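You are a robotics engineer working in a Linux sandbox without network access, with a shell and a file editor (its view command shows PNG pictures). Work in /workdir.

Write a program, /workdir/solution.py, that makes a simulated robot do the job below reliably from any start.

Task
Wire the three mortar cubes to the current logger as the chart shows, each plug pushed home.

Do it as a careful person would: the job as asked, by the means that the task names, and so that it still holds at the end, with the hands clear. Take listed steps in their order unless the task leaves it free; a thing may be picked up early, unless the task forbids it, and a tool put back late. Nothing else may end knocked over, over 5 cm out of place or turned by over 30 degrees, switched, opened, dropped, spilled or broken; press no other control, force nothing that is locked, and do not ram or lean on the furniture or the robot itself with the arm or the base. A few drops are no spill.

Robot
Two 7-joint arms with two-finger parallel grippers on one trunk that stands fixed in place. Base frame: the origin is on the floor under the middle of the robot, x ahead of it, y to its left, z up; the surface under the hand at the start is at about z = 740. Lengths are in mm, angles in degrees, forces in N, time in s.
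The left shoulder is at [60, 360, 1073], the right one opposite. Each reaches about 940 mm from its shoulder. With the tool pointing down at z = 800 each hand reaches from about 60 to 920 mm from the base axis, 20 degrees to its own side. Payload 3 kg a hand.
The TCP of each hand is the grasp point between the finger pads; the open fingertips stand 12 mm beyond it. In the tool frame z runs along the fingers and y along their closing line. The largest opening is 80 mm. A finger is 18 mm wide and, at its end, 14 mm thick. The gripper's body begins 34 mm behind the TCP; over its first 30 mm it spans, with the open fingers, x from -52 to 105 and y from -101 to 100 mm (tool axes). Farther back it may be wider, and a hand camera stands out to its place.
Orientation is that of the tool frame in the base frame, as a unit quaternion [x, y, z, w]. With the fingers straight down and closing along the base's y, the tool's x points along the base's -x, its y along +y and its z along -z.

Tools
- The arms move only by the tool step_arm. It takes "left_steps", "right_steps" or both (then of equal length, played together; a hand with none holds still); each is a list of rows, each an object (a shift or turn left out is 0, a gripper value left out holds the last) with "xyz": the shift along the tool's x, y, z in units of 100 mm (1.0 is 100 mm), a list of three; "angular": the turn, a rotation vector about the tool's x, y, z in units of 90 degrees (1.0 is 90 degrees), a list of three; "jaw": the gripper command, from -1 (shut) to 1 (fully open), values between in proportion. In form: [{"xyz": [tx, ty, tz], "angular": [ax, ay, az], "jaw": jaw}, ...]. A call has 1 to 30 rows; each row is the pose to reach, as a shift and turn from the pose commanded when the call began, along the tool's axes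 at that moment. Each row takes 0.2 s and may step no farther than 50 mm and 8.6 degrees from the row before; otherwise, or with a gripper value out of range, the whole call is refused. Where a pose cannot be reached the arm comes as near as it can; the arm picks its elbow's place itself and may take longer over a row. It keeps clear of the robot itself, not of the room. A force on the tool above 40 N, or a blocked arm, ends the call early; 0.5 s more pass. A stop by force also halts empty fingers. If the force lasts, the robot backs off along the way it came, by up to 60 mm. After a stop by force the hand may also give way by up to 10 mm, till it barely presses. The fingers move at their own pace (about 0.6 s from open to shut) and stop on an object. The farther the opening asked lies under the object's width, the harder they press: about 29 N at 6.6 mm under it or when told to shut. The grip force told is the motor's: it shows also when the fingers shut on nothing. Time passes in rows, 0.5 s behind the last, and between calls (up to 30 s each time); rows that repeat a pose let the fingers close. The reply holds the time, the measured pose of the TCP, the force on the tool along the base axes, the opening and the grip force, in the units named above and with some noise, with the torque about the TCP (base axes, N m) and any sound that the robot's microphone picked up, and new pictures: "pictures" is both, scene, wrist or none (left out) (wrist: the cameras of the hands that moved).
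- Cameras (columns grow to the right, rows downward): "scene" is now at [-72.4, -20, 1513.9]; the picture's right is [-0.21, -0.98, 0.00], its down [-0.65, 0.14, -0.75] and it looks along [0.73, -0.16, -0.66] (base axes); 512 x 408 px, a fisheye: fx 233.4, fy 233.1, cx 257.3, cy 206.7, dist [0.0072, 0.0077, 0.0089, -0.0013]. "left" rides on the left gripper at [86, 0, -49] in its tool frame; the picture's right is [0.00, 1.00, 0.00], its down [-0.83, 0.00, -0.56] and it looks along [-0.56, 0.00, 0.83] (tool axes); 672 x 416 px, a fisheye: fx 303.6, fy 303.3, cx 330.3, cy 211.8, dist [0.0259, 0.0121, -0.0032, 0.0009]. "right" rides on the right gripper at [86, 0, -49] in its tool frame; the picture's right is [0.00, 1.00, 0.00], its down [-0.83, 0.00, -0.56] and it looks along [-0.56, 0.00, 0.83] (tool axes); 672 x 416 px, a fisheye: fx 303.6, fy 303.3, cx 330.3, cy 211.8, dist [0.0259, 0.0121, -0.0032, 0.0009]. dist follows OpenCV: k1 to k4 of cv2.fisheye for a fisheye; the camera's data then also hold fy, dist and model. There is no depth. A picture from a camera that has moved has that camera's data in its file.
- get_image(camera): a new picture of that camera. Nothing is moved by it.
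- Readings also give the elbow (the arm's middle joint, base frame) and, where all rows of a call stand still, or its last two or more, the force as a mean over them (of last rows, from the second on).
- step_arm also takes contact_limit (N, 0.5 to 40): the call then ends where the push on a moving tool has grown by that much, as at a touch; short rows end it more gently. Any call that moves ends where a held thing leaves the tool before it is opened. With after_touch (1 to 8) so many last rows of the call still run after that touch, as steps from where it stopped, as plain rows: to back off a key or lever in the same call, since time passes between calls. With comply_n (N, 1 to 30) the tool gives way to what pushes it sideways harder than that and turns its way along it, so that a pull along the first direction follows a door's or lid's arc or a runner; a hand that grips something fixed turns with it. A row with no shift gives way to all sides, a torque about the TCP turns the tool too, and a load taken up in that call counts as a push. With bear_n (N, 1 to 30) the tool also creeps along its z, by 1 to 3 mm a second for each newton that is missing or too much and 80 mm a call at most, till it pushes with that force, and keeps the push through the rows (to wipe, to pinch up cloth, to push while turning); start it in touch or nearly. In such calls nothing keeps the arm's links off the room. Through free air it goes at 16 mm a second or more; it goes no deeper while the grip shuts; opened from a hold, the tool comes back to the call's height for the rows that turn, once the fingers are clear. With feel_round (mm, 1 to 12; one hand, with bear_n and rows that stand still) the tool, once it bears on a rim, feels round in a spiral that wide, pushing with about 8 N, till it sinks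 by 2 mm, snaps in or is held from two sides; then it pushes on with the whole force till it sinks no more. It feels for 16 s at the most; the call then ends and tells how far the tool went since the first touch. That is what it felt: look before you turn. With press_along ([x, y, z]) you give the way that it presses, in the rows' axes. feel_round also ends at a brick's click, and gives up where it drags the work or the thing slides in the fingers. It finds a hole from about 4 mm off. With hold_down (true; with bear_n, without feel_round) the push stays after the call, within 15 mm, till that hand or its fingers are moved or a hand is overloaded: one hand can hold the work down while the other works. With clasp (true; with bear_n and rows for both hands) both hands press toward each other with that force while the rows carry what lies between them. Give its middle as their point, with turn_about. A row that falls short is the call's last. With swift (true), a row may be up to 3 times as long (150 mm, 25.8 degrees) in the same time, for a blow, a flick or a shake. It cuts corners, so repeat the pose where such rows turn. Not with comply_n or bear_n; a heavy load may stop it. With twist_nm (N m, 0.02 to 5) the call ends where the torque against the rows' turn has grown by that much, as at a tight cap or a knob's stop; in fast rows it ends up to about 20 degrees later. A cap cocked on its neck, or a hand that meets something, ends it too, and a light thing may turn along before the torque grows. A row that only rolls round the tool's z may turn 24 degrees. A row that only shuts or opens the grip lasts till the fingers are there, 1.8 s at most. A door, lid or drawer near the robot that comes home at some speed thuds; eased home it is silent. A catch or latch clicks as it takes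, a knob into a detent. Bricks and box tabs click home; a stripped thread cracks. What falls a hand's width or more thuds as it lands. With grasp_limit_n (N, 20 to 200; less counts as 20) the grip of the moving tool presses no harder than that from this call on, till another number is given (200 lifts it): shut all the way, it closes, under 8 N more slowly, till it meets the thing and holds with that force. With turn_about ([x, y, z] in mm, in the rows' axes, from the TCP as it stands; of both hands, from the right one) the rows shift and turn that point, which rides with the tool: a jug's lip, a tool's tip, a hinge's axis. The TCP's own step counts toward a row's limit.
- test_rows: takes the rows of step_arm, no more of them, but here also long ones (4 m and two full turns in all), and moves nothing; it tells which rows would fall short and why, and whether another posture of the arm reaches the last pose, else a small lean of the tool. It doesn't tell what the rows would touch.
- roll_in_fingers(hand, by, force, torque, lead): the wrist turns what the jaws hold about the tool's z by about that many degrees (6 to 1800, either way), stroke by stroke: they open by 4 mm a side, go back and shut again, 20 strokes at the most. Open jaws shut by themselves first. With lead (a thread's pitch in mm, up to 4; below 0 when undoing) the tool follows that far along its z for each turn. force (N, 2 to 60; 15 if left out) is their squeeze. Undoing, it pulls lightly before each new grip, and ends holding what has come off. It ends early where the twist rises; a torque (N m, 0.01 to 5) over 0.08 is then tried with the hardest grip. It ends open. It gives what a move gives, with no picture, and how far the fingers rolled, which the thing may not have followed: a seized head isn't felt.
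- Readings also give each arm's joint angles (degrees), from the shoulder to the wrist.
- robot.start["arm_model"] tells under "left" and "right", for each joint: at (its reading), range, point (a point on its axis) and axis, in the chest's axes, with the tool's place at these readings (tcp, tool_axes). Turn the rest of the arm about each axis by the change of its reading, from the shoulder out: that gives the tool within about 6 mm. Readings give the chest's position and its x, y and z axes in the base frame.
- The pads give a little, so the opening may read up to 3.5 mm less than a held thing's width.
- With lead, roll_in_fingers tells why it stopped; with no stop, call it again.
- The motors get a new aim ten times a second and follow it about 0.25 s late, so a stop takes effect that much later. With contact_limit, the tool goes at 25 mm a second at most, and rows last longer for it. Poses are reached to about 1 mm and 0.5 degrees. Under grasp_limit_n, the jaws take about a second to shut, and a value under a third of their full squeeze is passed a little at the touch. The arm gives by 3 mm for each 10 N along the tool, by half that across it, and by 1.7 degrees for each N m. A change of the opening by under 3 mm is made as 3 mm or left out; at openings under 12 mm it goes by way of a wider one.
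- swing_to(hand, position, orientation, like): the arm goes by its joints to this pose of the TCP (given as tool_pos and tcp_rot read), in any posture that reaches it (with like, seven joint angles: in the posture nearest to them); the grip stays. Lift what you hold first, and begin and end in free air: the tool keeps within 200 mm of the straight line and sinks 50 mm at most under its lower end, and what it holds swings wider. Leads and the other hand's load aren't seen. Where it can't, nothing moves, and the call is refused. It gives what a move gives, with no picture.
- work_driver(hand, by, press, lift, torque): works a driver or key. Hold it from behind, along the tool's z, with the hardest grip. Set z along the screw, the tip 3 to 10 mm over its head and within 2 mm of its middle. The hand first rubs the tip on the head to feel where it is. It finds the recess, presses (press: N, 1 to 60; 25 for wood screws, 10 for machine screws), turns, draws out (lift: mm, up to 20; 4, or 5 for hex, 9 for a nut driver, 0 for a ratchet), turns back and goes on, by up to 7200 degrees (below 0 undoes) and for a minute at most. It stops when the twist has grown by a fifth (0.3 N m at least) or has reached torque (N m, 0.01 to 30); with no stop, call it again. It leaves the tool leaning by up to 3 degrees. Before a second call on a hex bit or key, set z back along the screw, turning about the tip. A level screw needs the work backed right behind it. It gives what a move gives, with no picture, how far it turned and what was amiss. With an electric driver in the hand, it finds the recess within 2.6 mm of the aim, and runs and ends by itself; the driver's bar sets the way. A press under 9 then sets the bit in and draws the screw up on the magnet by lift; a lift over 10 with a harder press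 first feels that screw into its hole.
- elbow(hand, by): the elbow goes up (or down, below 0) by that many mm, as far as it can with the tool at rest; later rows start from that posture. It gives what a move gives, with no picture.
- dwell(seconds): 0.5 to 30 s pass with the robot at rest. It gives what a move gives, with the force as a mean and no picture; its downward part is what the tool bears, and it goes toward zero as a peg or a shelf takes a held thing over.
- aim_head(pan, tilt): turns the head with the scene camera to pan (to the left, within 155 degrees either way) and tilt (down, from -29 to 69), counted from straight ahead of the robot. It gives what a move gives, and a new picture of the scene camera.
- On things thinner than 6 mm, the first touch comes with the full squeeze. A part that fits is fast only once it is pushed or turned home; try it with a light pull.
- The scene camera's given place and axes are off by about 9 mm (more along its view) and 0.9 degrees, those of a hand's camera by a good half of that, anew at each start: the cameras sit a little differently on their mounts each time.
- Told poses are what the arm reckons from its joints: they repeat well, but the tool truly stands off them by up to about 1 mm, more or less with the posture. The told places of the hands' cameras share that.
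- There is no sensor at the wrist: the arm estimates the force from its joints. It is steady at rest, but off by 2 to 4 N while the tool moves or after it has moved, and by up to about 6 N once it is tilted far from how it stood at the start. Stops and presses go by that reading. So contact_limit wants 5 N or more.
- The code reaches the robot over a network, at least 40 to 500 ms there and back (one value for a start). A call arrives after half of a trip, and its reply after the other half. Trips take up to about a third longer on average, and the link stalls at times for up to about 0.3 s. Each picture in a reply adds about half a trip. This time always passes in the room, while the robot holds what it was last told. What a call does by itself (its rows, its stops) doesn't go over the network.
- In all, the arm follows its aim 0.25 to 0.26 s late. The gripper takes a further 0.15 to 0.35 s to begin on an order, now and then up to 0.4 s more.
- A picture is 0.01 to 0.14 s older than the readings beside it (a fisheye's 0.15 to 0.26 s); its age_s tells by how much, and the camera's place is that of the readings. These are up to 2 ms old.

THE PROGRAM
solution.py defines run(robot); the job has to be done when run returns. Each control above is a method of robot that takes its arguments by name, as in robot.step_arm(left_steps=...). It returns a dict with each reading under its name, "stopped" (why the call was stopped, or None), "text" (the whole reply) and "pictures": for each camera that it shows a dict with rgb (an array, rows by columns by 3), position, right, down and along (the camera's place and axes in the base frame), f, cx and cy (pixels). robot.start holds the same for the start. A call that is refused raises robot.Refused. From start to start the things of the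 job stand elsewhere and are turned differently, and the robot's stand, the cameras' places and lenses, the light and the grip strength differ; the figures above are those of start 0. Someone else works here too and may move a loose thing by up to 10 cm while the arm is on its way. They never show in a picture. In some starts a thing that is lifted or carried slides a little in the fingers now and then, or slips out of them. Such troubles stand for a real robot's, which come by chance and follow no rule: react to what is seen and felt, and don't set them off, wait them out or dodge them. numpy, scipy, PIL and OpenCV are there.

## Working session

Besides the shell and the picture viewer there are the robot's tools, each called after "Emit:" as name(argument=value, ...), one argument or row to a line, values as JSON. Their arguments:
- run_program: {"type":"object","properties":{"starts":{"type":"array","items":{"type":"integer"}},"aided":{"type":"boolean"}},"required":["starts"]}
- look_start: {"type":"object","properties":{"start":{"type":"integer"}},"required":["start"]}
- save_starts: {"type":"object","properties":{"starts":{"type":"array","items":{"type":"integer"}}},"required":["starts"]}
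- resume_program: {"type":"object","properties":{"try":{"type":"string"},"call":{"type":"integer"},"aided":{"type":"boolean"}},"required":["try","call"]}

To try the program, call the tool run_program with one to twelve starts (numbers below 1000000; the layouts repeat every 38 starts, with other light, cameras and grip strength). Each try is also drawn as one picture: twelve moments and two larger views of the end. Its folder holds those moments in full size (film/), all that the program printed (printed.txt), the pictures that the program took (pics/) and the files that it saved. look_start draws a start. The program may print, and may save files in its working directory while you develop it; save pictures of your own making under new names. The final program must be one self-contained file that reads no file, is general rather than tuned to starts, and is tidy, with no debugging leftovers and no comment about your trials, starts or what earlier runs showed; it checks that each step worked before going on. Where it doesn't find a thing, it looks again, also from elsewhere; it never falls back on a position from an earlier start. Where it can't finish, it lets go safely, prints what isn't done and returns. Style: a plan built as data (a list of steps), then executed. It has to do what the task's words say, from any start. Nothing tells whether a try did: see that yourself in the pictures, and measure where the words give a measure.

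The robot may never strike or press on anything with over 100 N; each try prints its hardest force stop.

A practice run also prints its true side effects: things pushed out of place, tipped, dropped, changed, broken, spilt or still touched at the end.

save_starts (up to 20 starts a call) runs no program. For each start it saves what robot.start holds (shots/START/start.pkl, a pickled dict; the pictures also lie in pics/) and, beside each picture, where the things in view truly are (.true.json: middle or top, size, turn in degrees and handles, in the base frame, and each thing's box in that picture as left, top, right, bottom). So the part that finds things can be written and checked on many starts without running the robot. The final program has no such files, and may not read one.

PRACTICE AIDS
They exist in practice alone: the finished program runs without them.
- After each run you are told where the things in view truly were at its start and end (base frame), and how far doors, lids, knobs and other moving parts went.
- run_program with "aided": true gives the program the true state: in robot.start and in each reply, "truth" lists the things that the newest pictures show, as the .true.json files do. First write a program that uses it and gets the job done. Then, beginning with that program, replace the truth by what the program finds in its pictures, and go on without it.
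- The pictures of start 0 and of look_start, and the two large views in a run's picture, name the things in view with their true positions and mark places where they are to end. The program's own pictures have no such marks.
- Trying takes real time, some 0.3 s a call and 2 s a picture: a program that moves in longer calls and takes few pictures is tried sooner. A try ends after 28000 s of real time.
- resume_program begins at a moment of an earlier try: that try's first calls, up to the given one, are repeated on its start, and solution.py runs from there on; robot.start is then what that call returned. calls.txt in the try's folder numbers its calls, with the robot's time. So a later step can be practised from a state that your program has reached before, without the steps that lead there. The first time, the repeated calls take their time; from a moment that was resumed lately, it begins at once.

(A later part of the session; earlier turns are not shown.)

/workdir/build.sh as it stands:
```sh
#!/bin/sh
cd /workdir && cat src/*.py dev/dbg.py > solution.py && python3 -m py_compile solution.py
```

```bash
        rig, hand, grip = self.rig, self.held["hand"], self.resting_place(hands)
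        yaw, here = rig.wrist_yaw(hand, grip.position, grip.angles[0]), rig.aim[hand][0]
        self.send(self.held["end"], grip.spot + self.held["ahead"] * heading(yaw), yaw + self.held["turn"])
        self.bring((*here[:2], TRAVEL_Z - 20))
        self.bring((*grip.position[:2], TRAVEL_Z - 20), (yaw, *grip.angles[1:]))
        self.set_down(hand, grip.position + 4 * UP)
        self.let_go(hand)

    def rake(self, hand, end, grip):
        """Draws a plug that lies too near the things toward the robot, with shut fingers."""
        rig = self.rig
        for way in np.arange(20.0, 150.0, 8.0):
            after = Grip(end["place"] - (way, 0, 0), end["yaw"], TILTS[0], AJAR)
            if after.room(self.things) > 14:
                break
        self.hover(hand, grip)
        above = self.set_down(hand, grip.position)
        note(" rake", grip.spot, grip.angles[1], "touch", round(above, 1), "way", round(way))
        self.send(end, after.spot, end["yaw"])
        rig.shift(hand, 0.6 * UP)
        rig.haul(hand, rig.aim[hand][0] - (way + 12, 0, 0), limit=6.0)
        rig.go({hand: [(rig.aim[hand][0] + (6, 0, 2), None), (rig.aim[hand][0] + (6, 0, 50), None)]}, step=15)

    def draw_out(self, hand, end, grip, hands):
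        """Pinches a plug's cable, draws the plug out from under what lies on it, and lays it on a bare spot."""
        rig = self.rig
        self.hover(hand, grip)
        above = self.set_down(hand, grip.position)
        rig.shift(hand, 0.3 * UP, opening=0.0, rest=4)
        on_cone = np.linalg.norm(end["place"] - grip.spot) < BODY_LENGTH / 2 + CONE_LENGTH + FINGER_WIDTH / 2 + 2
        note(" draw out", round(np.linalg.norm(end["place"] - grip.spot)), "touch", round(above, 1), "width", rig.width(hand))
        if not 1.0 < rig.width(hand) < (10.5 if on_cone else 4.5):
            self.let_go(hand, grip.opening)
            raise Setback("a cable could not be pinched")
        self.hold(hand, end, grip)
        self.lay_down(hands)

    # ---- plugging in

    def approach(self, thing, index, tilt, tip, depth):
        """The TCP's position with the pin's tip that deep in a socket."""
        return thing.socket(index) + depth * heading(thing.yaw) - tool_axes(thing.yaw, tilt) @ tip

    def line_up(self, thing, index, tilt, tip, reach):
        """Brings the held plug over its socket, and looks whether that is still within reach of where it was."""
        rig, hand, end = self.rig, self.held["hand"], self.held["end"]
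        over, was = self.approach(thing, index, tilt, tip, -60.0), thing.socket(index)
        angles, views = (rig.wrist_yaw(hand, over, thing.yaw), tilt, 0), []
        side = math.copysign(30.0, over[1] - end["partner"]["place"][1])
        self.bring((*rig.aim[hand][0][:2], TRAVEL_Z - 20))
        for left in (-side, side):
            self.send(end, over, thing.yaw)
            self.bring((over[0], over[1] + left, TRAVEL_Z), angles)
            views.append(rig.view(hand, rig.move(hand, look=True)))
            seen = thing.locate(views, self.others(thing), reach)
            if index in seen:
                break
        note(" lined up", seen, thing.socket(index) - was, round(thing.yaw, 1), "w", rig.width(hand), "F", rig.force(hand), "side", left == side)
        if not 8.5 < rig.width(hand) < 12.5:
            raise Setback("a plug slipped from the fingers")
        if not seen:
            self.lay_down(HANDS)
            self.refind(thing)
            raise Setback(f"{thing.name} was not where it had been seen")

    def feel_in(self, thing, index, tilt, tip):
        """Feels the held plug into its socket; gives the place of the pin's tip and whether it has snapped home.

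        A cube that is not yet against the rail gives way, so it is looked at again before the pin counts as in."""
        rig, hand, reach = self.rig, self.held["hand"], 14.0
        for radius in (4, 4, 7, 9):
            self.line_up(thing, index, tilt, tip, reach)
            ahead, snaps = heading(thing.yaw), rig.snaps
            before = self.approach(thing, index, tilt, tip, -26.0)
            angles = (rig.wrist_yaw(hand, before, thing.yaw), tilt, 0)
            rig.go({hand: [((*before[:2], TRAVEL_Z - 25), angles), (before, None)]}, step=20)
            rig.move(hand, self.approach(thing, index, tilt, tip, -11.0), step=8, rest=1)
            force = FIRM if thing.backed and not self.held["weak"] and not TEST_GENTLE else GENTLE
            reply = rig.press(hand, ahead, force, 10, feel_round=radius)
            pin = rig.position(hand) + rig.axes(hand) @ tip
            depth = (pin - thing.socket(index)) @ ahead
            note(" feel", radius, force, (pin - thing.socket(index)) @ tool_axes(thing.yaw) * (-1, 1, -1), angles_of(rig.axes(hand)) - angles, reply.get("heard"), reply.get(f"the {hand} tool went since the first touch"), rig.force(hand), rig.width(hand), str(reply["stopped"])[24:70], "call", len(LOG))
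            if rig.snaps > snaps or 7.0 < depth and (thing.is_logger or thing.backed and depth < 22.0):
                return pin, rig.snaps > snaps
            rig.shift(hand, -45.0 * ahead, step=6)
            if depth > 4.0:
                thing.middle, thing.backed, reach = thing.middle + (depth - 6.0) * ahead, True, 45.0
        raise Setback("a plug would not go into its socket")

    def shove(self, hand, end, shoulder, tilt):
        """Shuts the fingers behind the body of a plug in its socket, and pushes it home and its thing to the rail."""
        rig, thing = self.rig, end["socket"][0]
        ahead, snaps = heading(thing.yaw), rig.snaps
        for back in (11.5, 18.5):
            rig.move(hand, shoulder - back * ahead + 6 * UP, step=10)
            snapshot(rig, hand)
            rig.move(hand, opening=0.0, rest=3)
            if rig.width(hand) < 9.3:
                break
            rig.move(hand, opening=AJAR, rest=3)
        start, angles, width = rig.position(hand), (thing.yaw, tilt, 0), rig.width(hand)
        free = itertools.takewhile(lambda way: room(self.others(thing), start + way * ahead, angles, width) > -3
                                   and rig.spare_reach(hand, start + way * ahead, angles) > -10, range(0, 170, 5))
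        goal = start + max([*free, 15]) * ahead
        for force in SHOVES if 1.0 < width < 11.7 else ():
            stopped = rig.move(hand, goal, step=1.2, contact_limit=force)["stopped"]
            end["home"] |= rig.snaps > snaps
            thing.backed = bool(stopped)
            note(" shove", force, "width", width, rig.width(hand), "went", (rig.position(hand) - start) @ tool_axes(thing.yaw) * (-1, 1, -1), "of", round(np.linalg.norm(goal - start)), "snap", rig.snaps > snaps, str(stopped)[24:70], "call", len(LOG))
            if end["home"] or not stopped:
                break
        rig.move(hand, opening=AJAR, rest=3)
        return rig.position(hand) - start

    def insert(self, end, thing, index, tilt, tip):
        """Plugs the held plug in, lets go of it and sees where that has left the thing."""
        rig, hand = self.rig, self.held["hand"]
        pin, snapped = self.feel_in(thing, index, tilt, tip)
        ahead, shift = heading(thing.yaw), np.zeros(3)
        self.held, thing.plugged[index] = None, True
        end.update(socket=(thing, index), home=snapped)
        rig.move(hand, opening=AJAR, rest=3)
        if not (snapped and thing.backed):
            shoulder = np.array([*(pin - (PIN_LENGTH + BODY_LENGTH) * ahead)[:2], thing.middle[2]])
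            shift = self.shove(hand, end, shoulder, tilt)
        reply = rig.shift(hand, 45 * UP, step=15, look=True)
        slid = (pin + shift - thing.socket(index)) @ ahead - PIN_LENGTH
        note(" glare", round(thing.glare(rig.view(hand, reply), index), 2), "slid", round(slid, 1), "home", end["home"])
        if slid > 6.0:
            thing.middle = thing.middle + (slid - 3.0) * ahead
            if thing.free():
                self.refind(thing)
        end["place"] = thing.socket(index)

    def ways(self, thing, index):
        """The hands and tilts with which a socket can be reached, also once its thing has slid to the rail."""
        place = thing.socket(index) + (self.slide(thing) - 12) * heading(thing.yaw)
        return [(hand, tilt) for hand, tilt in itertools.product(HANDS, TILTS)
                if self.rig.spare_reach(hand, place, (thing.yaw, tilt, 0)) > 0]

    def push_home(self, end):
        """Goes back to a plug that is in its socket and shoves it."""
        rig, (thing, index) = self.rig, end["socket"]
        self.refind(thing)
        ways = sorted(self.ways(thing, index), key=lambda way: way[1])
        if not ways:
            raise Setback(f"{thing.name} is out of reach")
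        (hand, tilt), ahead = ways[0], heading(thing.yaw)
        shoulder = thing.socket(index) - (BODY_LENGTH + 2.0) * ahead
        self.visit(hand, shoulder - 11.5 * ahead + 50 * UP, (thing.yaw, tilt, 0), AJAR, look=False)
        thing.middle = thing.middle + max(self.shove(hand, end, shoulder, tilt) @ ahead - 6.0, 0.0) * ahead
        self.scanned = False
        rig.shift(hand, 45 * UP, step=15)
        self.refind(thing)

    def slide(self, thing):
        """How far a thing can be expected to slide before it meets the rail."""
        lines = [other.middle[0] + (0.0 if other.backed else 10.0) for other in self.things]
        return 0.0 if thing.backed else max(lines) - thing.middle[0]

    def in_the_way(self, thing, index):
        """The things that stand so far out that the hand would meet them at this socket."""
        place = thing.socket(index) + (self.slide(thing) * (not thing.is_logger) - 24) * heading(thing.yaw) + 8 * UP
        return [other for other in self.others(thing)
                if not other.backed and room([other], place, (thing.yaw, TILTS[0], 0), AJAR) < -2]

    def choose(self, plan, end, ways):
        """The hand and the grip that promise to get a plug on with the least trouble."""
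        rig, path = self.rig, own_cable(plan, end, 240.0)
        grips = plug_grips(plan, end, TILTS) + cable_grips(plan, end, path)
        if Grip(end["place"], end["yaw"], TILTS[0], AJAR).room(self.things) < 8:
            grips += rakes(plan, end, path)
        options = []
        for grip, hand in itertools.product(grips, HANDS):
            spare = grip.spare_reach(rig, hand)
            if spare > 0 and self.allowed(hand, grip.spot) and grip.spot[0] > self.edge + 5:
                cost = EFFORT[grip.kind] + grip.trouble + self.awkward(hand, grip) + max(60 - spare, 0) / 600
                cost += sum(0.4 + 0.4 * (np.linalg.norm(spot - grip.spot) < 5) for kind, spot in end["tries"] if kind == grip.kind)
                if grip.kind in ("plug", "move"):
                    cost += grip.angles[1] / 200 + 0.7 * (grip.kind == "plug" and (hand, grip.angles[1]) not in ways)
                options.append((cost, hand, grip))
        for cost, hand, grip in sorted(options, key=lambda option: option[0]):
            if grip.room(self.things) > (2 if grip.kind == "rake" else 4):
                note(" choice", grip.kind, hand, "cost", round(cost, 2), "trouble", round(grip.trouble, 2), "tilt", grip.angles[1], "yaw", round(rig.wrist_yaw(hand, grip.position, grip.angles[0])), "along", round((grip.spot - end["place"]) @ heading(end["yaw"])))
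                end["tries"].append((grip.kind, grip.spot))
                return hand, grip
        raise Setback("a plug lies where it cannot be taken")

    def plug_in(self, end, thing, index):
        """Takes one end of a lead to its socket or, where it cannot be taken as it lies, frees it first."""
        if end["socket"]:
            return self.push_home(end)
        for other in self.in_the_way(thing, index):
            handles = [e for e in self.ends if e["socket"] and e["socket"][0] is other]
            if not handles:
                raise Setback(f"{other.name} stands in the way")
            return self.push_home(handles[0])
        self.scan(end)
        note("plug", end["colour"], [e is end for e in self.ends].index(True), end["place"][:2], round(end["yaw"]), "seen", end["seen"], "->", thing.name, index, "t", self.rig.state["t"], "call", len(LOG))
        ways = self.ways(thing, index)
        if not end["seen"] or not ways:
            raise Setback("the plug was not found" if ways else "the socket is out of reach")
        hands = {hand for hand, _ in ways}
        takers = sorted(hands, key=lambda hand: self.awkward(hand, Grip(end["place"], end["yaw"], TILTS[0], AJAR)))
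        above = end["place"] + (72, 0, TRAVEL_Z - PLUG_Z)
        lookers = [hand for hand in takers if self.rig.spare_reach(hand, above, (0, -14, 0)) > -30 and self.allowed(hand, above)]
        plan = self.inspect((lookers + [self.nearest_hand(end["place"])])[0], end)
        hand, grip = self.choose(plan, end, ways)
        if grip.kind == "rake":
            return self.rake(hand, end, grip)
        if grip.kind == "cable":
            return self.draw_out(hand, end, grip, hands)
        tip, tilt = self.take(hand, end, grip, plan), grip.angles[1]
        if grip.kind == "plug" and (hand, tilt) in ways:
            return self.insert(end, thing, index, tilt, tip)
        return self.lay_down(hands)
E
cat > src/h_plan.py <<'E'


# ---------------------------------------------------------------- the plan

Step = collections.namedtuple("Step", "what action done tries")


def hangs(job, lead):
    """Whether a lead runs over the table's front edge soon behind a plug."""
    return any((tail(end) - 130 * heading(end["yaw"]))[0] < job.edge for end in lead)


def moves_for(job, lead, link):
    """Which plug of a lead goes to which socket, untwisted; the farther plug goes first if there is room to take it."""
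    (cube, channel), pole = link, COLOURS.index(lead[0]["colour"])
    ends = sorted(lead, key=lambda end: -np.cross(facing(lead), end["place"])[2])
    sockets = sorted([(cube, pole), (job.logger, 2 * channel + pole)], key=lambda socket: -socket[0].socket(socket[1])[1])
    moves = sorted(((end, *socket) for end, socket in zip(ends, sockets)), key=lambda move: -move[0]["place"][0])
    farther = moves[0][0]
    return moves if Grip(farther["place"], farther["yaw"], TILTS[0], AJAR).room(job.things) > 4 else moves[::-1]


def best_moves(job):
    """Hanging leads go first, then the farthest; each goes to a cube near it, at sockets that are free to reach by then."""
    leads = sorted(job.leads, key=lambda lead: (not hangs(job, lead), -lead[0]["place"][0] - lead[1]["place"][0]))
    in_the_way, options = functools.cache(job.in_the_way), []
    for orders in itertools.product(itertools.permutations(job.links), repeat=len(COLOURS)):
        links, moves, cost = dict(zip(COLOURS, map(iter, orders))), [], 0.0
        for lead in leads:
            link = next(links[lead[0]["colour"]])
            cost += (((lead[0]["place"] - 150 * facing(lead))[1] - link[0].middle[1]) / 300) ** 2
            for end, thing, index in moves_for(job, lead, link):
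                cost += len(set(in_the_way(thing, index)) - {move[1] for move in moves})
                moves.append((end, thing, index))
        options.append((cost, moves))
    return min(options, key=lambda option: option[0])[1]


def opening_steps(job):
    return [Step("find the cubes and the logger", job.survey, lambda: job.things, 2),
            Step("read the chart", job.read_chart, lambda: job.links, 2),
            Step("find the six leads", job.find_leads, lambda: job.leads, 2)]


def wiring_steps(job):
    return [Step(f"plug a {end['colour']} lead into {thing.socket_name(index)}",
                 functools.partial(job.plug_in, end, thing, index), functools.partial(end.get, "home"), 8)
            for end, thing, index in best_moves(job)]


def execute(job, steps, rounds):
    """Repeats each step till its check holds, and comes back to it in later rounds; gives what is not done."""
    reasons = {}
    for _, step in itertools.product(range(rounds), steps):
        for _ in range(step.tries):
            if step.done():
                break
            try:
                step.action()
            except (Setback, job.rig.robot.Refused) as setback:
                reasons[step] = setback
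                note("SETBACK", str(setback)[:150], "call", len(LOG))
                with contextlib.suppress(Setback, job.rig.robot.Refused):
                    job.recover()
        if rounds == 1 and not step.done():
            break
    return [f"{step.what} ({reasons.get(step, 'not reached')})" for step in steps if not step.done()]


def run(robot):
    job = Job(robot)
    try:
        failures = execute(job, opening_steps(job), 1) or execute(job, wiring_steps(job), 3)
        final_looks(job)
        job.withdraw()
        print("not done: " + "; ".join(failures) if failures else "all six leads are plugged home")
    finally:
        save_log(job)
E
python3 - <<'E'
def sub(path, old, new, count=1):
    s=open(path).read()
    assert old in s, (path, old[:60])
    open(path,'w').write(s.replace(old,new,count))
def between(path, a, b, new):
    s=open(path).read(); i=s.index(a); j=s.index(b,i) if b else len(s)
    open(path,'w').write(s[:i]+new+s[j:])
p='/workdir/src/d_plugs.py'
sub(p,'''def apart(a, b):''','''def facing(lead):
    return unit(heading(lead[0]["yaw"]) + heading(lead[1]["yaw"]))


def unlike(a, b):
    """How little two plugs look like the two ends of a folded lead."""
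    offset = a["place"] - b["place"]
    return math.hypot(np.linalg.norm(offset) - 40, offset @ facing((a, b)), 0.5 * wrap(a["yaw"] - b["yaw"]))


def apart(a, b):''')
sub(p,'''    def read(self, layer, points):''','''    def front_edge(self):
        """The x at which the even top begins, below the camera."""
        middle = self.rgb.shape[1] // 2
        shade = np.median(self.rgb[:, middle - 100:middle + 100, 1], 1)
        steps = np.abs(np.log(shade[4:150] + 8) - np.log(shade[:146] + 8))
        return float(self.low[0] + self.cell * (np.nonzero(steps > min(0.2, 0.5 * steps.max()))[0].max() + 1))

    def read(self, layer, points):''')
p='/workdir/src/f_grips.py'
sub(p,"return 0.4 * (litter(plan, own","return 0.6 * (litter(plan, own")
between(p,'def plug_grips(','def rakes(','''def plug_grips(plan, plug, tilts):
    """The ways to take a lying plug by its body: so that it can be plugged in, or otherwise only to move it."""
    clutter, thick = clutter_about(plan, plug)
    grips = []
    manners = ((0, 22.0), (0, 17.0), (180, 22.0), (150, 32.0), (210, 32.0))
    for along, (turn, opening) in itertools.product((-4.0, -1.0, -7.0, -10.0, 4.0, 10.0), manners):
        spot, yaw = plug["place"] + along * heading(plug["yaw"]), wrap(plug["yaw"] + turn)
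        zone = (-10, 10), (5, opening / 2 + FINGER_THICKNESS + 1)
        cables, plugs = (litter(plan, layer, spot, yaw, *zone).sum() for layer in (clutter, thick))
        trouble = (0.25 * (cables > 4) + 0.003 * cables + min(plugs / 15, 2.5) + 0.01 * abs(along + 4)
                   + 0.01 * abs(22 - opening) + 2.0 * crossed(plan, plug, clutter, (along - 11, along + 11)))
        rise = CABLE + 0.3 if cables > 4 else 0.0
        grips += [Grip(spot, yaw, tilt, opening, "move" if turn or along > 0 else "plug", trouble, rise) for tilt in tilts]
    return grips


def cable_grips(plan, plug, path):
    """The ways to pinch a plug's cable; the best are near the plug, where nothing else lies beside it."""
    return [Grip(spot, yaw, 4.0, 15.0, "cable", STRIDE * number / 130
                 + litter(plan, plan.dark, spot, yaw, (-11, 11), (5.5, 22)).sum() / 12)
            for number, (spot, yaw) in enumerate(path) if number % 2 == 0]


''')
p='/workdir/dev/dbg.py'
sub(p,'''    LOG.append((name, kw, r))
''','''    LOG.append((name, kw, r))
    if r.get('t', 0) > CAP: raise RuntimeError('time cap')
''')
open(p,'a').write('''CAP = 1700
TEST_GENTLE = True
def snapshot(rig, hand):
    rig.view(hand)
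def final_looks(job):
    job.table_views()
    c = job.logger.middle
    for thing, left in [(t, 0) for t in job.cubes] + [(job.logger, 70), (job.logger, -70)]:
        p = thing.point(-70, left)
        job.peer(job.nearest_hand(p), (p[0], p[1], 915), (0, 5, 0))
    audit(job)
''')
E
./build.sh; cd dev; cat > t17.py <<'E'
from t10 import *
def note(*a): pass
class R: pass
for s in (0,1,2,5,7,10):
    run=f'010_start{s}'; L,V,T=survey_of(run); mount,A=pickle.load(open(f'/workdir/runs/{run}/audit.pkl','rb'))
    import pickle
    st=pickle.load(open(f'/workdir/shots/{s}/start.pkl','rb')); r=R(); r.start=st
    job=Job(r); job.things=T; job.logger=T[0]; job.cubes=T[1:]
    for c,n in zip(job.cubes,'ABC'): c.name=n
    job.links=[(job.cubes[0],1),(job.cubes[1],2),(job.cubes[2],0)]
    x=T[0].middle[0]
    plans=[job.flatten(v,(x-390,v.position[1]-330),(x+40,v.position[1]+330)) for v in (V(A[0]['call'],h) for h in 'lr')]
    job.edge=max(p.front_edge() for p in plans)
    E=A[0]['ends']; job.leads=[(E[i],E[i+1]) for i in range(0,12,2)]
    t0=time.process_time(); M=best_moves(job)
    print(s,[p.front_edge()-A[0]['things'][0]['middle'][0] for p in plans],round(time.process_time()-t0,1),[hangs(job,l) for l in job.leads])
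    print('  ',' '.join(f"{e['colour'][0]}({e['place'][0]-x:.0f},{e['place'][1]-T[0].middle[1]:.0f})>{t.name[-1] if not t.is_logger else 'L'}{i}{''.join('!'+o.name[-1] for o in job.in_the_way(t,i))}" for e,t,i in M))
E
python3 t17.py
```

```text
0 [np.float64(-272.0000002098086), np.float64(-309.0000002098086)] 0.1 [True, False, False, False, False, False]
   r(-229,95)>A0 r(-269,91)>L2 r(-78,97)>L4 r(-40,87)>B0 b(-101,-113)>L1 b(-62,-115)>C1 b(-130,13)>L5!C b(-170,13)>B1 b(-136,100)>A1 b(-175,98)>L3 r(-141,-82)>C0 r(-181,-78)>L0
1 [np.float64(-309.99999847023264), np.float64(-311.99999847023264)] 0.1 [False, False, False, False, False, False]
   r(-72,99)>L2 r(-29,85)>A0 b(-101,-82)>L1 b(-63,-72)>C1 b(-136,170)>A1 b(-175,189)>L3 b(-142,18)>L5 b(-172,43)>B1 r(-141,-199)>C0 r(-177,-183)>L0 r(-236,60)>B0 r(-275,64)>L4
2 [np.float64(-300.99999102101924), np.float64(-300.99999102101924)] 0.1 [False, False, False, False, True, False]
   b(-234,-95)>C1 b(-256,-67)>L1 r(-87,75)>L4 r(-48,84)>B0 b(-90,-71)>B1 b(-52,-58)>L5!C r(-134,-103)>C0 r(-174,-104)>L0 b(-173,81)>A1 b(-213,73)>L3 r(-212,158)>A0 r(-253,166)>L2
5 [np.float64(-251.0000099513161), np.float64(-245.0000099513161)] 0.1 [False, True, False, False, False, True]
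   r(-249,84)>A0 r(-289,82)>L2 b(-250,-92)>C1 b(-290,-93)>L1 r(-89,170)>L4 r(-55,150)>B0!A b(-93,-31)>B1 b(-56,-19)>L5 r(-141,-115)>C0 r(-176,-134)>L0 b(-147,82)>A1 b(-185,94)>L3
7 [np.float64(-308.00001053985943), np.float64(-309.00001053985943)] 0.1 [False, False, False, False, False, True]
   b(-254,-83)>C1 b(-276,-55)>L1 r(-68,57)>L4 r(-30,47)>B0 b(-82,-72)>B1 b(-44,-61)>L5!C b(-142,78)>A1 b(-180,88)>L3 r(-152,-148)>C0 r(-191,-153)>L0!B r(-226,97)>A0 r(-265,89)>L2
10 [np.float64(-299.99998989751), np.float64(-298.99998989751)] 0.1 [False, False, False, False, False, False]
   b(-70,-58)>B1 b(-32,-46)>L5 r(-119,51)>L4 r(-80,43)>B0 r(-112,-175)>C0 r(-151,-183)>L0 b(-178,35)>A1 b(-217,25)>L3 r(-194,120)>A0 r(-233,132)>L2 b(-200,-65)>C1 b(-239,-72)>L1
```

```bash
cd /workdir; sed -i 's/shade = np.median(self.rgb\[:, middle - 100:middle + 100, 1\], 1)/shade = np.percentile(self.rgb[:, middle - 200:middle + 200, 1], 75, axis=1)/' src/d_plugs.py; cd dev; python3 t17.py | grep -v "^  "; cd ..; sed -i 's/^CAP = .*/CAP = 330/' dev/dbg.py; ./build.sh
```

```text
0 [np.float64(-309.0000002098086), np.float64(-309.0000002098086)] 0.1 [False, False, False, False, False, False]
1 [np.float64(-309.99999847023264), np.float64(-311.99999847023264)] 0.1 [False, False, False, False, False, False]
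2 [np.float64(-300.99999102101924), np.float64(-301.99999102101924)] 0.1 [False, False, False, False, True, False]
5 [np.float64(-310.0000099513161), np.float64(-310.0000099513161)] 0.1 [False, False, False, False, False, False]
7 [np.float64(-308.00001053985943), np.float64(-309.00001053985943)] 0.1 [False, False, False, False, False, True]
10 [np.float64(-299.99998989751), np.float64(-298.99998989751)] 0.1 [False, False, False, False, False, False]
```

Emit:
run_program(
  starts=[0,4,5,7,11,19],
)

```text
start 0: the program crashed; ended at 331 s after 139 calls; force stops 0; side effects: lg red lead2 is still touched; picture: runs/013_start0/film.png
truly, at the start (base frame, mm): red lead middle [423.0, 198.0, 742.0]; red plug middle [421.0, 4.0, 746.0], turned 6.0 degrees; red plug middle [461.0, 8.0, 746.0], turned 6.0 degrees; black lead middle [524.0, 205.0, 742.0]; black plug middle [515.0, 12.0, 746.0], turned 3.0 degrees; black plug middle [555.0, 14.0, 746.0], turned 3.0 degrees; red lead middle [624.0, 194.0, 742.0]; red plug middle [610.0, 11.0, 746.0], turned -14.0 degrees; red plug middle [648.0, 1.0, 746.0], turned -14.0 degrees; black lead middle [537.0, -249.0, 742.0]; black plug middle [520.0, -56.0, 746.0], turned -1.0 degrees; black plug middle [560.0, -56.0, 746.0], turned 0.0 degrees; red lead middle [512.0, -339.0, 743.0]; red plug middle [509.0, -145.0, 746.0], turned -5.0 degrees; red plug middle [549.0, -149.0, 746.0], turned -5.0 degrees; black lead middle [598.0, -373.0, 742.0]
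truly, at the end (base frame, mm): red lead middle [422.0, 197.0, 742.0]; red plug middle [396.0, 4.0, 746.0], turned 171.0 degrees; red plug middle [461.0, 8.0, 746.0], turned 5.0 degrees; black lead middle [523.0, 205.0, 742.0]; black plug middle [515.0, 12.0, 746.0], turned 3.0 degrees; black plug middle [543.0, 14.0, 746.0], turned 174.0 degrees; red lead middle [528.0, 6.0, 760.0]; red plug middle [699.0, -152.0, 780.0], turned 97.0 degrees; red plug middle [690.0, 176.0, 800.0], turned -87.0 degrees; black lead middle [537.0, -249.0, 742.0]; black plug middle [520.0, -56.0, 746.0], turned 179.0 degrees; black plug middle [560.0, -56.0, 746.0], turned 0.0 degrees; red lead middle [512.0, -339.0, 743.0]; red plug middle [509.0, -145.0, 746.0], turned -5.0 degrees; red plug middle [549.0, -149.0, 746.0], turned -5.0 degrees; black lead middle [598.0, -373.0, 742.0]
Traceback (most recent call last):
  File "solution.py", line 1525, in run
    failures = execute(job, opening_steps(job), 1) or execute(job, wiring_steps(job), 3)
                                                      ~~~~~~~^^^^^^^^^^^^^^^^^^^^^^^^^^^
  File "solution.py", line 1511, in execute
    step.action()
    ~~~~~~~~~~~^^
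  File "solution.py", line 1451, in plug_in
    return self.insert(end, thing, index, tilt, tip)
           ~~~~~~~~~~~^^^^^^^^^^^^^^^^^^^^^^^^^^^^^^
  File "solution.py", line 1361, in insert
    shift = self.shove(hand, end, shoulder, tilt)
  File "solution.py", line 1333, in shove
    rig.move(hand, opening=0.0, rest=3)
    ~~~~~~~~^^^^^^^^^^^^^^^^^^^^^^^^^^^
  File "solution.py", line 278, in move
    return self.go({hand: [(position, angles)]}, **options)
           ~~~~~~~^^^^^^^^^^^^^^^^^^^^^^^^^^^^^^^^^^^^^^^^^
  File "solution.py", line 242, in go
    reply = self.call("step_arm", pictures=pictures, **rows, **options)
  File "solution.py", line 1539, in _logged
    if r.get('t', 0) > CAP: raise RuntimeError('time cap')
                            ^^^^^^^^^^^^^^^^^^^^^^^^^^^^^^
RuntimeError: time cap

start 4: the program crashed; ended at 331 s after 143 calls; force stops 0; side effects: lg plug1a is still touched; lg red lead1 is still touched; picture: runs/013_start4/film.png
truly, at the start (base frame, mm): red lead middle [398.0, 285.0, 669.0]; red plug middle [492.0, 171.0, 746.0], turned 37.0 degrees; red plug middle [518.0, 199.0, 746.0], turned 51.0 degrees; black lead middle [590.0, 346.0, 744.0]; black plug middle [572.0, 161.0, 746.0], turned 10.0 degrees; black plug middle [609.0, 151.0, 746.0], turned 8.0 degrees; red lead middle [631.0, 307.0, 743.0]; red plug middle [690.0, 124.0, 746.0], turned 24.0 degrees; red plug middle [728.0, 139.0, 746.0], turned 25.0 degrees; black lead middle [383.0, -40.0, 630.0]; black plug middle [463.0, 45.0, 748.0], turned 119.0 degrees; black plug middle [484.0, 21.0, 746.0], turned 138.0 degrees; red lead middle [691.0, -122.0, 744.0]; red plug middle [593.0, 34.0, 746.0], turned 23.0 degrees; red plug middle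 [629.0, 50.0, 746.0], turned 25.0 degrees; black lead middle [644.0, -224.0, 742.0]
truly, at the end (base frame, mm): red lead middle [608.0, 219.0, 761.0]; red plug middle [751.0, 41.0, 780.0], turned -99.0 degrees; black lead middle [591.0, 347.0, 744.0]; black plug middle [572.0, 160.0, 746.0], turned 10.0 degrees; black plug middle [610.0, 151.0, 746.0], turned 5.0 degrees; red lead middle [631.0, 307.0, 743.0]; red plug middle [690.0, 124.0, 746.0], turned 22.0 degrees; red plug middle [728.0, 139.0, 746.0], turned 25.0 degrees; black lead middle [383.0, -40.0, 630.0]; black plug middle [463.0, 45.0, 748.0], turned 119.0 degrees; black plug middle [484.0, 21.0, 746.0], turned 138.0 degrees; red lead middle [691.0, -122.0, 744.0]; red plug middle [593.0, 34.0, 746.0], turned 23.0 degrees; red plug middle [629.0, 50.0, 746.0], turned 25.0 degrees; black lead middle [644.0, -224.0, 742.0]; black plug middle [675.0, -33.0, 746.0], turned -8.0 degrees
Traceback (most recent call last):
  File "solution.py", line 1525, in run
    failures = execute(job, opening_steps(job), 1) or execute(job, wiring_steps(job), 3)
                                                      ~~~~~~~^^^^^^^^^^^^^^^^^^^^^^^^^^^
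  File "solution.py", line 1511, in execute
    step.action()
    ~~~~~~~~~~~^^
  File "solution.py", line 1428, in plug_in
    return self.push_home(end)
           ~~~~~~~~~~~~~~^^^^^
  File "solution.py", line 1387, in push_home
    thing.middle = thing.middle + max(self.shove(hand, end, shoulder, tilt) @ ahead - 6.0, 0.0) * ahead
                                      ~~~~~~~~~~^^^^^^^^^^^^^^^^^^^^^^^^^^^
  File "solution.py", line 1333, in shove
    rig.move(hand, opening=0.0, rest=3)
    ~~~~~~~~^^^^^^^^^^^^^^^^^^^^^^^^^^^
  File "solution.py", line 278, in move
    return self.go({hand: [(position, angles)]}, **options)
           ~~~~~~~^^^^^^^^^^^^^^^^^^^^^^^^^^^^^^^^^^^^^^^^^
  File "solution.py", line 242, in go
    reply = self.call("step_arm", pictures=pictures, **rows, **options)
  File "solution.py", line 1539, in _logged
    if r.get('t', 0) > CAP: raise RuntimeError('time cap')
                            ^^^^^^^^^^^^^^^^^^^^^^^^^^^^^^
RuntimeError: time cap

start 5: the program crashed; ended at 331 s after 151 calls; force stops 0; side effects: lg plug6a is still touched; picture: runs/013_start5/film.png
truly, at the start (base frame, mm): red lead middle [411.0, 235.0, 742.0]; red plug middle [401.0, 42.0, 746.0], turned 3.0 degrees; red plug middle [441.0, 44.0, 746.0], turned 3.0 degrees; black lead middle [580.0, 232.0, 742.0]; black plug middle [502.0, 55.0, 746.0], turned -17.0 degrees; black plug middle [540.0, 42.0, 746.0], turned -17.0 degrees; red lead middle [668.0, 284.0, 785.0]; red plug middle [597.0, 131.0, 746.0], turned -30.0 degrees; red plug middle [631.0, 110.0, 746.0], turned -26.0 degrees; black lead middle [425.0, -305.0, 742.0]; black plug middle [399.0, -113.0, 746.0], turned 2.0 degrees; black plug middle [439.0, -112.0, 746.0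], turned 2.0 degrees; red lead middle [616.0, -316.0, 742.0]; red plug middle [510.0, -155.0, 746.0], turned 28.0 degrees; red plug middle [545.0, -136.0, 746.0], turned 28.0 degrees; black lead middle [640.0, -230.0, 743.0]
truly, at the end (base frame, mm): red lead middle [410.0, 235.0, 742.0]; red plug middle [401.0, 42.0, 746.0], turned 3.0 degrees; red plug middle [441.0, 44.0, 746.0], turned 3.0 degrees; black lead middle [580.0, 231.0, 742.0]; black plug middle [503.0, 54.0, 746.0], turned -19.0 degrees; black plug middle [540.0, 42.0, 746.0], turned 160.0 degrees; red lead middle [520.0, 181.0, 769.0]; red plug middle [701.0, -11.0, 780.0], turned 93.0 degrees; red plug middle [674.0, 338.0, 800.0], turned 120.0 degrees; black lead middle [425.0, -305.0, 742.0]; black plug middle [399.0, -113.0, 746.0], turned 2.0 degrees; black plug middle [439.0, -112.0, 746.0], turned 2.0 degrees; red lead middle [616.0, -316.0, 742.0]; red plug middle [510.0, -155.0, 746.0], turned 27.0 degrees; red plug middle [545.0, -136.0, 746.0], turned 27.0 degrees; black lead middle [529.0, -24.0, 777.0]
Traceback (most recent call last):
  File "solution.py", line 1525, in run
    failures = execute(job, opening_steps(job), 1) or execute(job, wiring_steps(job), 3)
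                                                      ~~~~~~~^^^^^^^^^^^^^^^^^^^^^^^^^^^
  File "solution.py", line 1511, in execute
    step.action()
    ~~~~~~~~~~~^^
  File "solution.py", line 1451, in plug_in
    return self.insert(end, thing, index, tilt, tip)
           ~~~~~~~~~~~^^^^^^^^^^^^^^^^^^^^^^^^^^^^^^
  File "solution.py", line 1354, in insert
    pin, snapped = self.feel_in(thing, index, tilt, tip)
                   ~~~~~~~~~~~~^^^^^^^^^^^^^^^^^^^^^^^^^
  File "solution.py", line 1308, in feel_in
    self.line_up(thing, index, tilt, tip, reach)
    ~~~~~~~~~~~~^^^^^^^^^^^^^^^^^^^^^^^^^^^^^^^^
  File "solution.py", line 1289, in line_up
    self.bring((over[0], over[1] + left, TRAVEL_Z), angles)
    ~~~~~~~~~~^^^^^^^^^^^^^^^^^^^^^^^^^^^^^^^^^^^^^^^^^^^^^
  File "solution.py", line 1166, in bring
    if not rig.haul(hand, position, angles):
           ~~~~~~~~^^^^^^^^^^^^^^^^^^^^^^^^
  File "solution.py", line 269, in haul
    while self.move(hand, position, angles, step=18.0, contact_limit=limit)["stopped"]:
          ~~~~~~~~~^^^^^^^^^^^^^^^^^^^^^^^^^^^^^^^^^^^^^^^^^^^^^^^^^^^^^^^^
  File "solution.py", line 278, in move
    return self.go({hand: [(position, angles)]}, **options)
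           ~~~~~~~^^^^^^^^^^^^^^^^^^^^^^^^^^^^^^^^^^^^^^^^^
  File "solution.py", line 242, in go
    reply = self.call("step_arm", pictures=pictures, **rows, **options)
  File "solution.py", line 1539, in _logged
    if r.get('t', 0) > CAP: raise RuntimeError('time cap')
                            ^^^^^^^^^^^^^^^^^^^^^^^^^^^^^^
RuntimeError: time cap

start 7: the program crashed; ended at 332 s after 147 calls; force stops 0; side effects: none; picture: runs/013_start7/film.png
truly, at the start (base frame, mm): red lead middle [502.0, 194.0, 742.0]; red plug middle [525.0, 2.0, 746.0], turned 14.0 degrees; red plug middle [564.0, 11.0, 746.0], turned 13.0 degrees; black lead middle [677.0, 182.0, 742.0]; black plug middle [606.0, 2.0, 746.0], turned -15.0 degrees; black plug middle [644.0, -9.0, 746.0], turned -15.0 degrees; red lead middle [730.0, 153.0, 743.0]; red plug middle [719.0, -30.0, 746.0], turned -14.0 degrees; red plug middle [757.0, -40.0, 746.0], turned -13.0 degrees; black lead middle [437.0, -222.0, 638.0]; black plug middle [519.0, -127.0, 746.0], turned 139.0 degrees; black plug middle [541.0, -157.0, 746.0], turned 141.0 degrees; red lead middle [639.0, -412.0, 742.0]; red plug middle [597.0, -223.0, 746.0], turned 7.0 degrees; red plug middle [636.0, -218.0, 746.0], turned 7.0 degrees; black lead middle [723.0, -324.0, 742.0]
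truly, at the end (base frame, mm): red lead middle [502.0, 194.0, 742.0]; red plug middle [525.0, 2.0, 746.0], turned 14.0 degrees; red plug middle [564.0, 11.0, 746.0], turned 13.0 degrees; black lead middle [677.0, 182.0, 742.0]; black plug middle [606.0, 2.0, 746.0], turned -15.0 degrees; black plug middle [644.0, -9.0, 746.0], turned -15.0 degrees; red lead middle [730.0, 153.0, 743.0]; red plug middle [719.0, -30.0, 746.0], turned -14.0 degrees; red plug middle [757.0, -40.0, 746.0], turned -13.0 degrees; black lead middle [503.0, -328.0, 734.0]; black plug middle [505.0, -108.0, 746.0], turned -36.0 degrees; black plug middle [739.0, -331.0, 800.0], turned -96.0 degrees; red lead middle [639.0, -412.0, 742.0]; red plug middle [597.0, -223.0, 746.0], turned 7.0 degrees; red plug middle [636.0, -218.0, 746.0], turned 7.0 degrees; black lead middle [723.0, -324.0, 742.0]
Traceback (most recent call last):
  File "solution.py", line 1525, in run
    failures = execute(job, opening_steps(job), 1) or execute(job, wiring_steps(job), 3)
                                                      ~~~~~~~^^^^^^^^^^^^^^^^^^^^^^^^^^^
  File "solution.py", line 1511, in execute
    step.action()
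    ~~~~~~~~~~~^^
  File "solution.py", line 1434, in plug_in
    self.scan(end)
    ~~~~~~~~~^^^^^
  File "solution.py", line 1081, in scan
    plans += self.table_views(offset)
             ~~~~~~~~~~~~~~~~^^^^^^^^
  File "solution.py", line 1043, in table_views
    self.swing(hand, places[hand], angles)
    ~~~~~~~~~~^^^^^^^^^^^^^^^^^^^^^^^^^^^^
  File "solution.py", line 935, in swing
    self.rig.swing(hand, position, angles)
    ~~~~~~~~~~~~~~^^^^^^^^^^^^^^^^^^^^^^^^
  File "solution.py", line 259, in swing
    reply = self.call("swing_to", hand=hand, position=[float(value) for value in position],
  File "solution.py", line 1539, in _logged
    if r.get('t', 0) > CAP: raise RuntimeError('time cap')
                            ^^^^^^^^^^^^^^^^^^^^^^^^^^^^^^
RuntimeError: time cap

start 11: the program crashed; ended at 337 s after 137 calls; force stops 0; side effects: lg plug4b is still touched; picture: runs/013_start11/film.png
truly, at the start (base frame, mm): red lead middle [472.0, 317.0, 742.0]; red plug middle [423.0, 131.0, 746.0], turned -9.0 degrees; red plug middle [462.0, 124.0, 746.0], turned -9.0 degrees; black lead middle [558.0, 223.0, 742.0]; black plug middle [487.0, 43.0, 746.0], turned -15.0 degrees; black plug middle [525.0, 32.0, 746.0], turned -15.0 degrees; red lead middle [624.0, 278.0, 743.0]; red plug middle [582.0, 111.0, 746.0], turned -33.0 degrees; red plug middle [615.0, 89.0, 746.0], turned -32.0 degrees; black lead middle [483.0, -215.0, 742.0]; black plug middle [416.0, -32.0, 746.0], turned 16.0 degrees; black plug middle [456.0, -25.0, 746.0], turned 14.0 degrees; red lead middle [543.0, -254.0, 743.0]; red plug middle [499.0, -67.0, 746.0], turned 8.0 degrees; red plug middle [539.0, -59.0, 746.0], turned 7.0 degrees; black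 lead middle [621.0, -281.0, 742.0]
truly, at the end (base frame, mm): red lead middle [590.0, 244.0, 766.0]; red plug middle [704.0, 41.0, 780.0], turned -89.0 degrees; red plug middle [700.0, 392.0, 800.0], turned 95.0 degrees; black lead middle [559.0, 223.0, 742.0]; black plug middle [487.0, 43.0, 746.0], turned -16.0 degrees; black plug middle [523.0, 33.0, 746.0], turned -23.0 degrees; red lead middle [624.0, 278.0, 743.0]; red plug middle [581.0, 113.0, 746.0], turned 141.0 degrees; red plug middle [616.0, 88.0, 746.0], turned -32.0 degrees; black lead middle [501.0, -228.0, 773.0]; black plug middle [415.0, -32.0, 746.0], turned 13.0 degrees; black plug middle [575.0, -210.0, 898.0], turned 157.0 degrees; red lead middle [543.0, -254.0, 742.0]; red plug middle [499.0, -67.0, 746.0], turned 9.0 degrees; red plug middle [539.0, -59.0, 746.0], turned 6.0 degrees; black lead middle [621.0, -280.0, 742.0]
Traceback (most recent call last):
  File "solution.py", line 1525, in run
    failures = execute(job, opening_steps(job), 1) or execute(job, wiring_steps(job), 3)
                                                      ~~~~~~~^^^^^^^^^^^^^^^^^^^^^^^^^^^
  File "solution.py", line 1511, in execute
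    step.action()
    ~~~~~~~~~~~^^
  File "solution.py", line 1451, in plug_in
    return self.insert(end, thing, index, tilt, tip)
           ~~~~~~~~~~~^^^^^^^^^^^^^^^^^^^^^^^^^^^^^^
  File "solution.py", line 1354, in insert
    pin, snapped = self.feel_in(thing, index, tilt, tip)
                   ~~~~~~~~~~~~^^^^^^^^^^^^^^^^^^^^^^^^^
  File "solution.py", line 1308, in feel_in
    self.line_up(thing, index, tilt, tip, reach)
    ~~~~~~~~~~~~^^^^^^^^^^^^^^^^^^^^^^^^^^^^^^^^
  File "solution.py", line 1289, in line_up
    self.bring((over[0], over[1] + left, TRAVEL_Z), angles)
    ~~~~~~~~~~^^^^^^^^^^^^^^^^^^^^^^^^^^^^^^^^^^^^^^^^^^^^^
  File "solution.py", line 1166, in bring
    if not rig.haul(hand, position, angles):
           ~~~~~~~~^^^^^^^^^^^^^^^^^^^^^^^^
  File "solution.py", line 269, in haul
    while self.move(hand, position, angles, step=18.0, contact_limit=limit)["stopped"]:
          ~~~~~~~~~^^^^^^^^^^^^^^^^^^^^^^^^^^^^^^^^^^^^^^^^^^^^^^^^^^^^^^^^
  File "solution.py", line 278, in move
    return self.go({hand: [(position, angles)]}, **options)
           ~~~~~~~^^^^^^^^^^^^^^^^^^^^^^^^^^^^^^^^^^^^^^^^^
  File "solution.py", line 242, in go
    reply = self.call("step_arm", pictures=pictures, **rows, **options)
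  File "solution.py", line 1539, in _logged
    if r.get('t', 0) > CAP: raise RuntimeError('time cap')
                            ^^^^^^^^^^^^^^^^^^^^^^^^^^^^^^
RuntimeError: time cap

start 19: the program crashed; ended at 331 s after 168 calls; force stops 0; side effects: none; picture: runs/013_start19/film.png
truly, at the start (base frame, mm): red lead middle [364.0, 234.0, 701.0]; red plug middle [445.0, 79.0, 746.0], turned 30.0 degrees; red plug middle [477.0, 100.0, 746.0], turned 16.0 degrees; black lead middle [548.0, 217.0, 742.0]; black plug middle [498.0, 31.0, 746.0], turned -9.0 degrees; black plug middle [537.0, 24.0, 746.0], turned -9.0 degrees; red lead middle [664.0, 165.0, 768.0]; red plug middle [591.0, 13.0, 746.0], turned -32.0 degrees; red plug middle [625.0, -8.0, 746.0], turned -46.0 degrees; black lead middle [559.0, -355.0, 743.0]; black plug middle [447.0, -198.0, 746.0], turned -57.0 degrees; black plug middle [482.0, -176.0, 746.0], turned 112.0 degrees; red lead middle [492.0, -375.0, 743.0]; red plug middle [525.0, -186.0, 746.0], turned -111.0 degrees; red plug middle [566.0, -197.0, 746.0], turned -19.0 degrees; black lead middle [637.0, -310.0, 743.0]
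truly, at the end (base frame, mm): red lead middle [527.0, 179.0, 749.0]; red plug middle [700.0, -5.0, 780.0], turned -93.0 degrees; red plug middle [683.0, 366.0, 746.0], turned 95.0 degrees; black lead middle [548.0, 217.0, 742.0]; black plug middle [498.0, 31.0, 746.0], turned -9.0 degrees; black plug middle [537.0, 24.0, 746.0], turned -9.0 degrees; red lead middle [665.0, 167.0, 766.0]; red plug middle [591.0, 13.0, 746.0], turned -32.0 degrees; red plug middle [624.0, -8.0, 746.0], turned 148.0 degrees; black lead middle [559.0, -355.0, 743.0]; black plug middle [447.0, -198.0, 746.0], turned -62.0 degrees; black plug middle [482.0, -176.0, 746.0], turned 110.0 degrees; red lead middle [492.0, -375.0, 743.0]; red plug middle [525.0, -186.0, 746.0], turned -110.0 degrees; red plug middle [566.0, -197.0, 746.0], turned -8.0 degrees; black lead middle [633.0, -310.0, 743.0]
Traceback (most recent call last):
  File "solution.py", line 1525, in run
    failures = execute(job, opening_steps(job), 1) or execute(job, wiring_steps(job), 3)
                                                      ~~~~~~~^^^^^^^^^^^^^^^^^^^^^^^^^^^
  File "solution.py", line 1511, in execute
    step.action()
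    ~~~~~~~~~~~^^
  File "solution.py", line 1434, in plug_in
    self.scan(end)
    ~~~~~~~~~^^^^^
  File "solution.py", line 1094, in scan
    self.refind(thing)
    ~~~~~~~~~~~^^^^^^^
  File "solution.py", line 1015, in refind
    views.append(self.peer(self.nearest_hand(middle), (middle[0] - back, middle[1] + left, TRAVEL_Z + 10), (0, 5, 0)))
                 ~~~~~~~~~^^^^^^^^^^^^^^^^^^^^^^^^^^^^^^^^^^^^^^^^^^^^^^^^^^^^^^^^^^^^^^^^^^^^^^^^^^^^^^^^^^^^^^^^^^^
  File "solution.py", line 955, in peer
    return self.visit(hand, self.rig.within_reach(hand, np.array(position, float), angles), angles)
           ~~~~~~~~~~^^^^^^^^^^^^^^^^^^^^^^^^^^^^^^^^^^^^^^^^^^^^^^^^^^^^^^^^^^^^^^^^^^^^^^^^^^^^^^
  File "solution.py", line 945, in visit
    self.park(HANDS[hand == "left"])
    ~~~~~~~~~^^^^^^^^^^^^^^^^^^^^^^^
  File "solution.py", line 939, in park
    self.swing(hand, self.parked(hand), (0, 0, 0))
    ~~~~~~~~~~^^^^^^^^^^^^^^^^^^^^^^^^^^^^^^^^^^^^
  File "solution.py", line 934, in swing
    self.rig.move(hand, (*here[:2], VIEW_Z - 40))
    ~~~~~~~~~~~~~^^^^^^^^^^^^^^^^^^^^^^^^^^^^^^^^
  File "solution.py", line 278, in move
    return self.go({hand: [(position, angles)]}, **options)
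           ~~~~~~~^^^^^^^^^^^^^^^^^^^^^^^^^^^^^^^^^^^^^^^^^
  File "solution.py", line 242, in go
    reply = self.call("step_arm", pictures=pictures, **rows, **options)
  File "solution.py", line 1539, in _logged
    if r.get('t', 0) > CAP: raise RuntimeError('time cap')
                            ^^^^^^^^^^^^^^^^^^^^^^^^^^^^^^
RuntimeError: time cap
```

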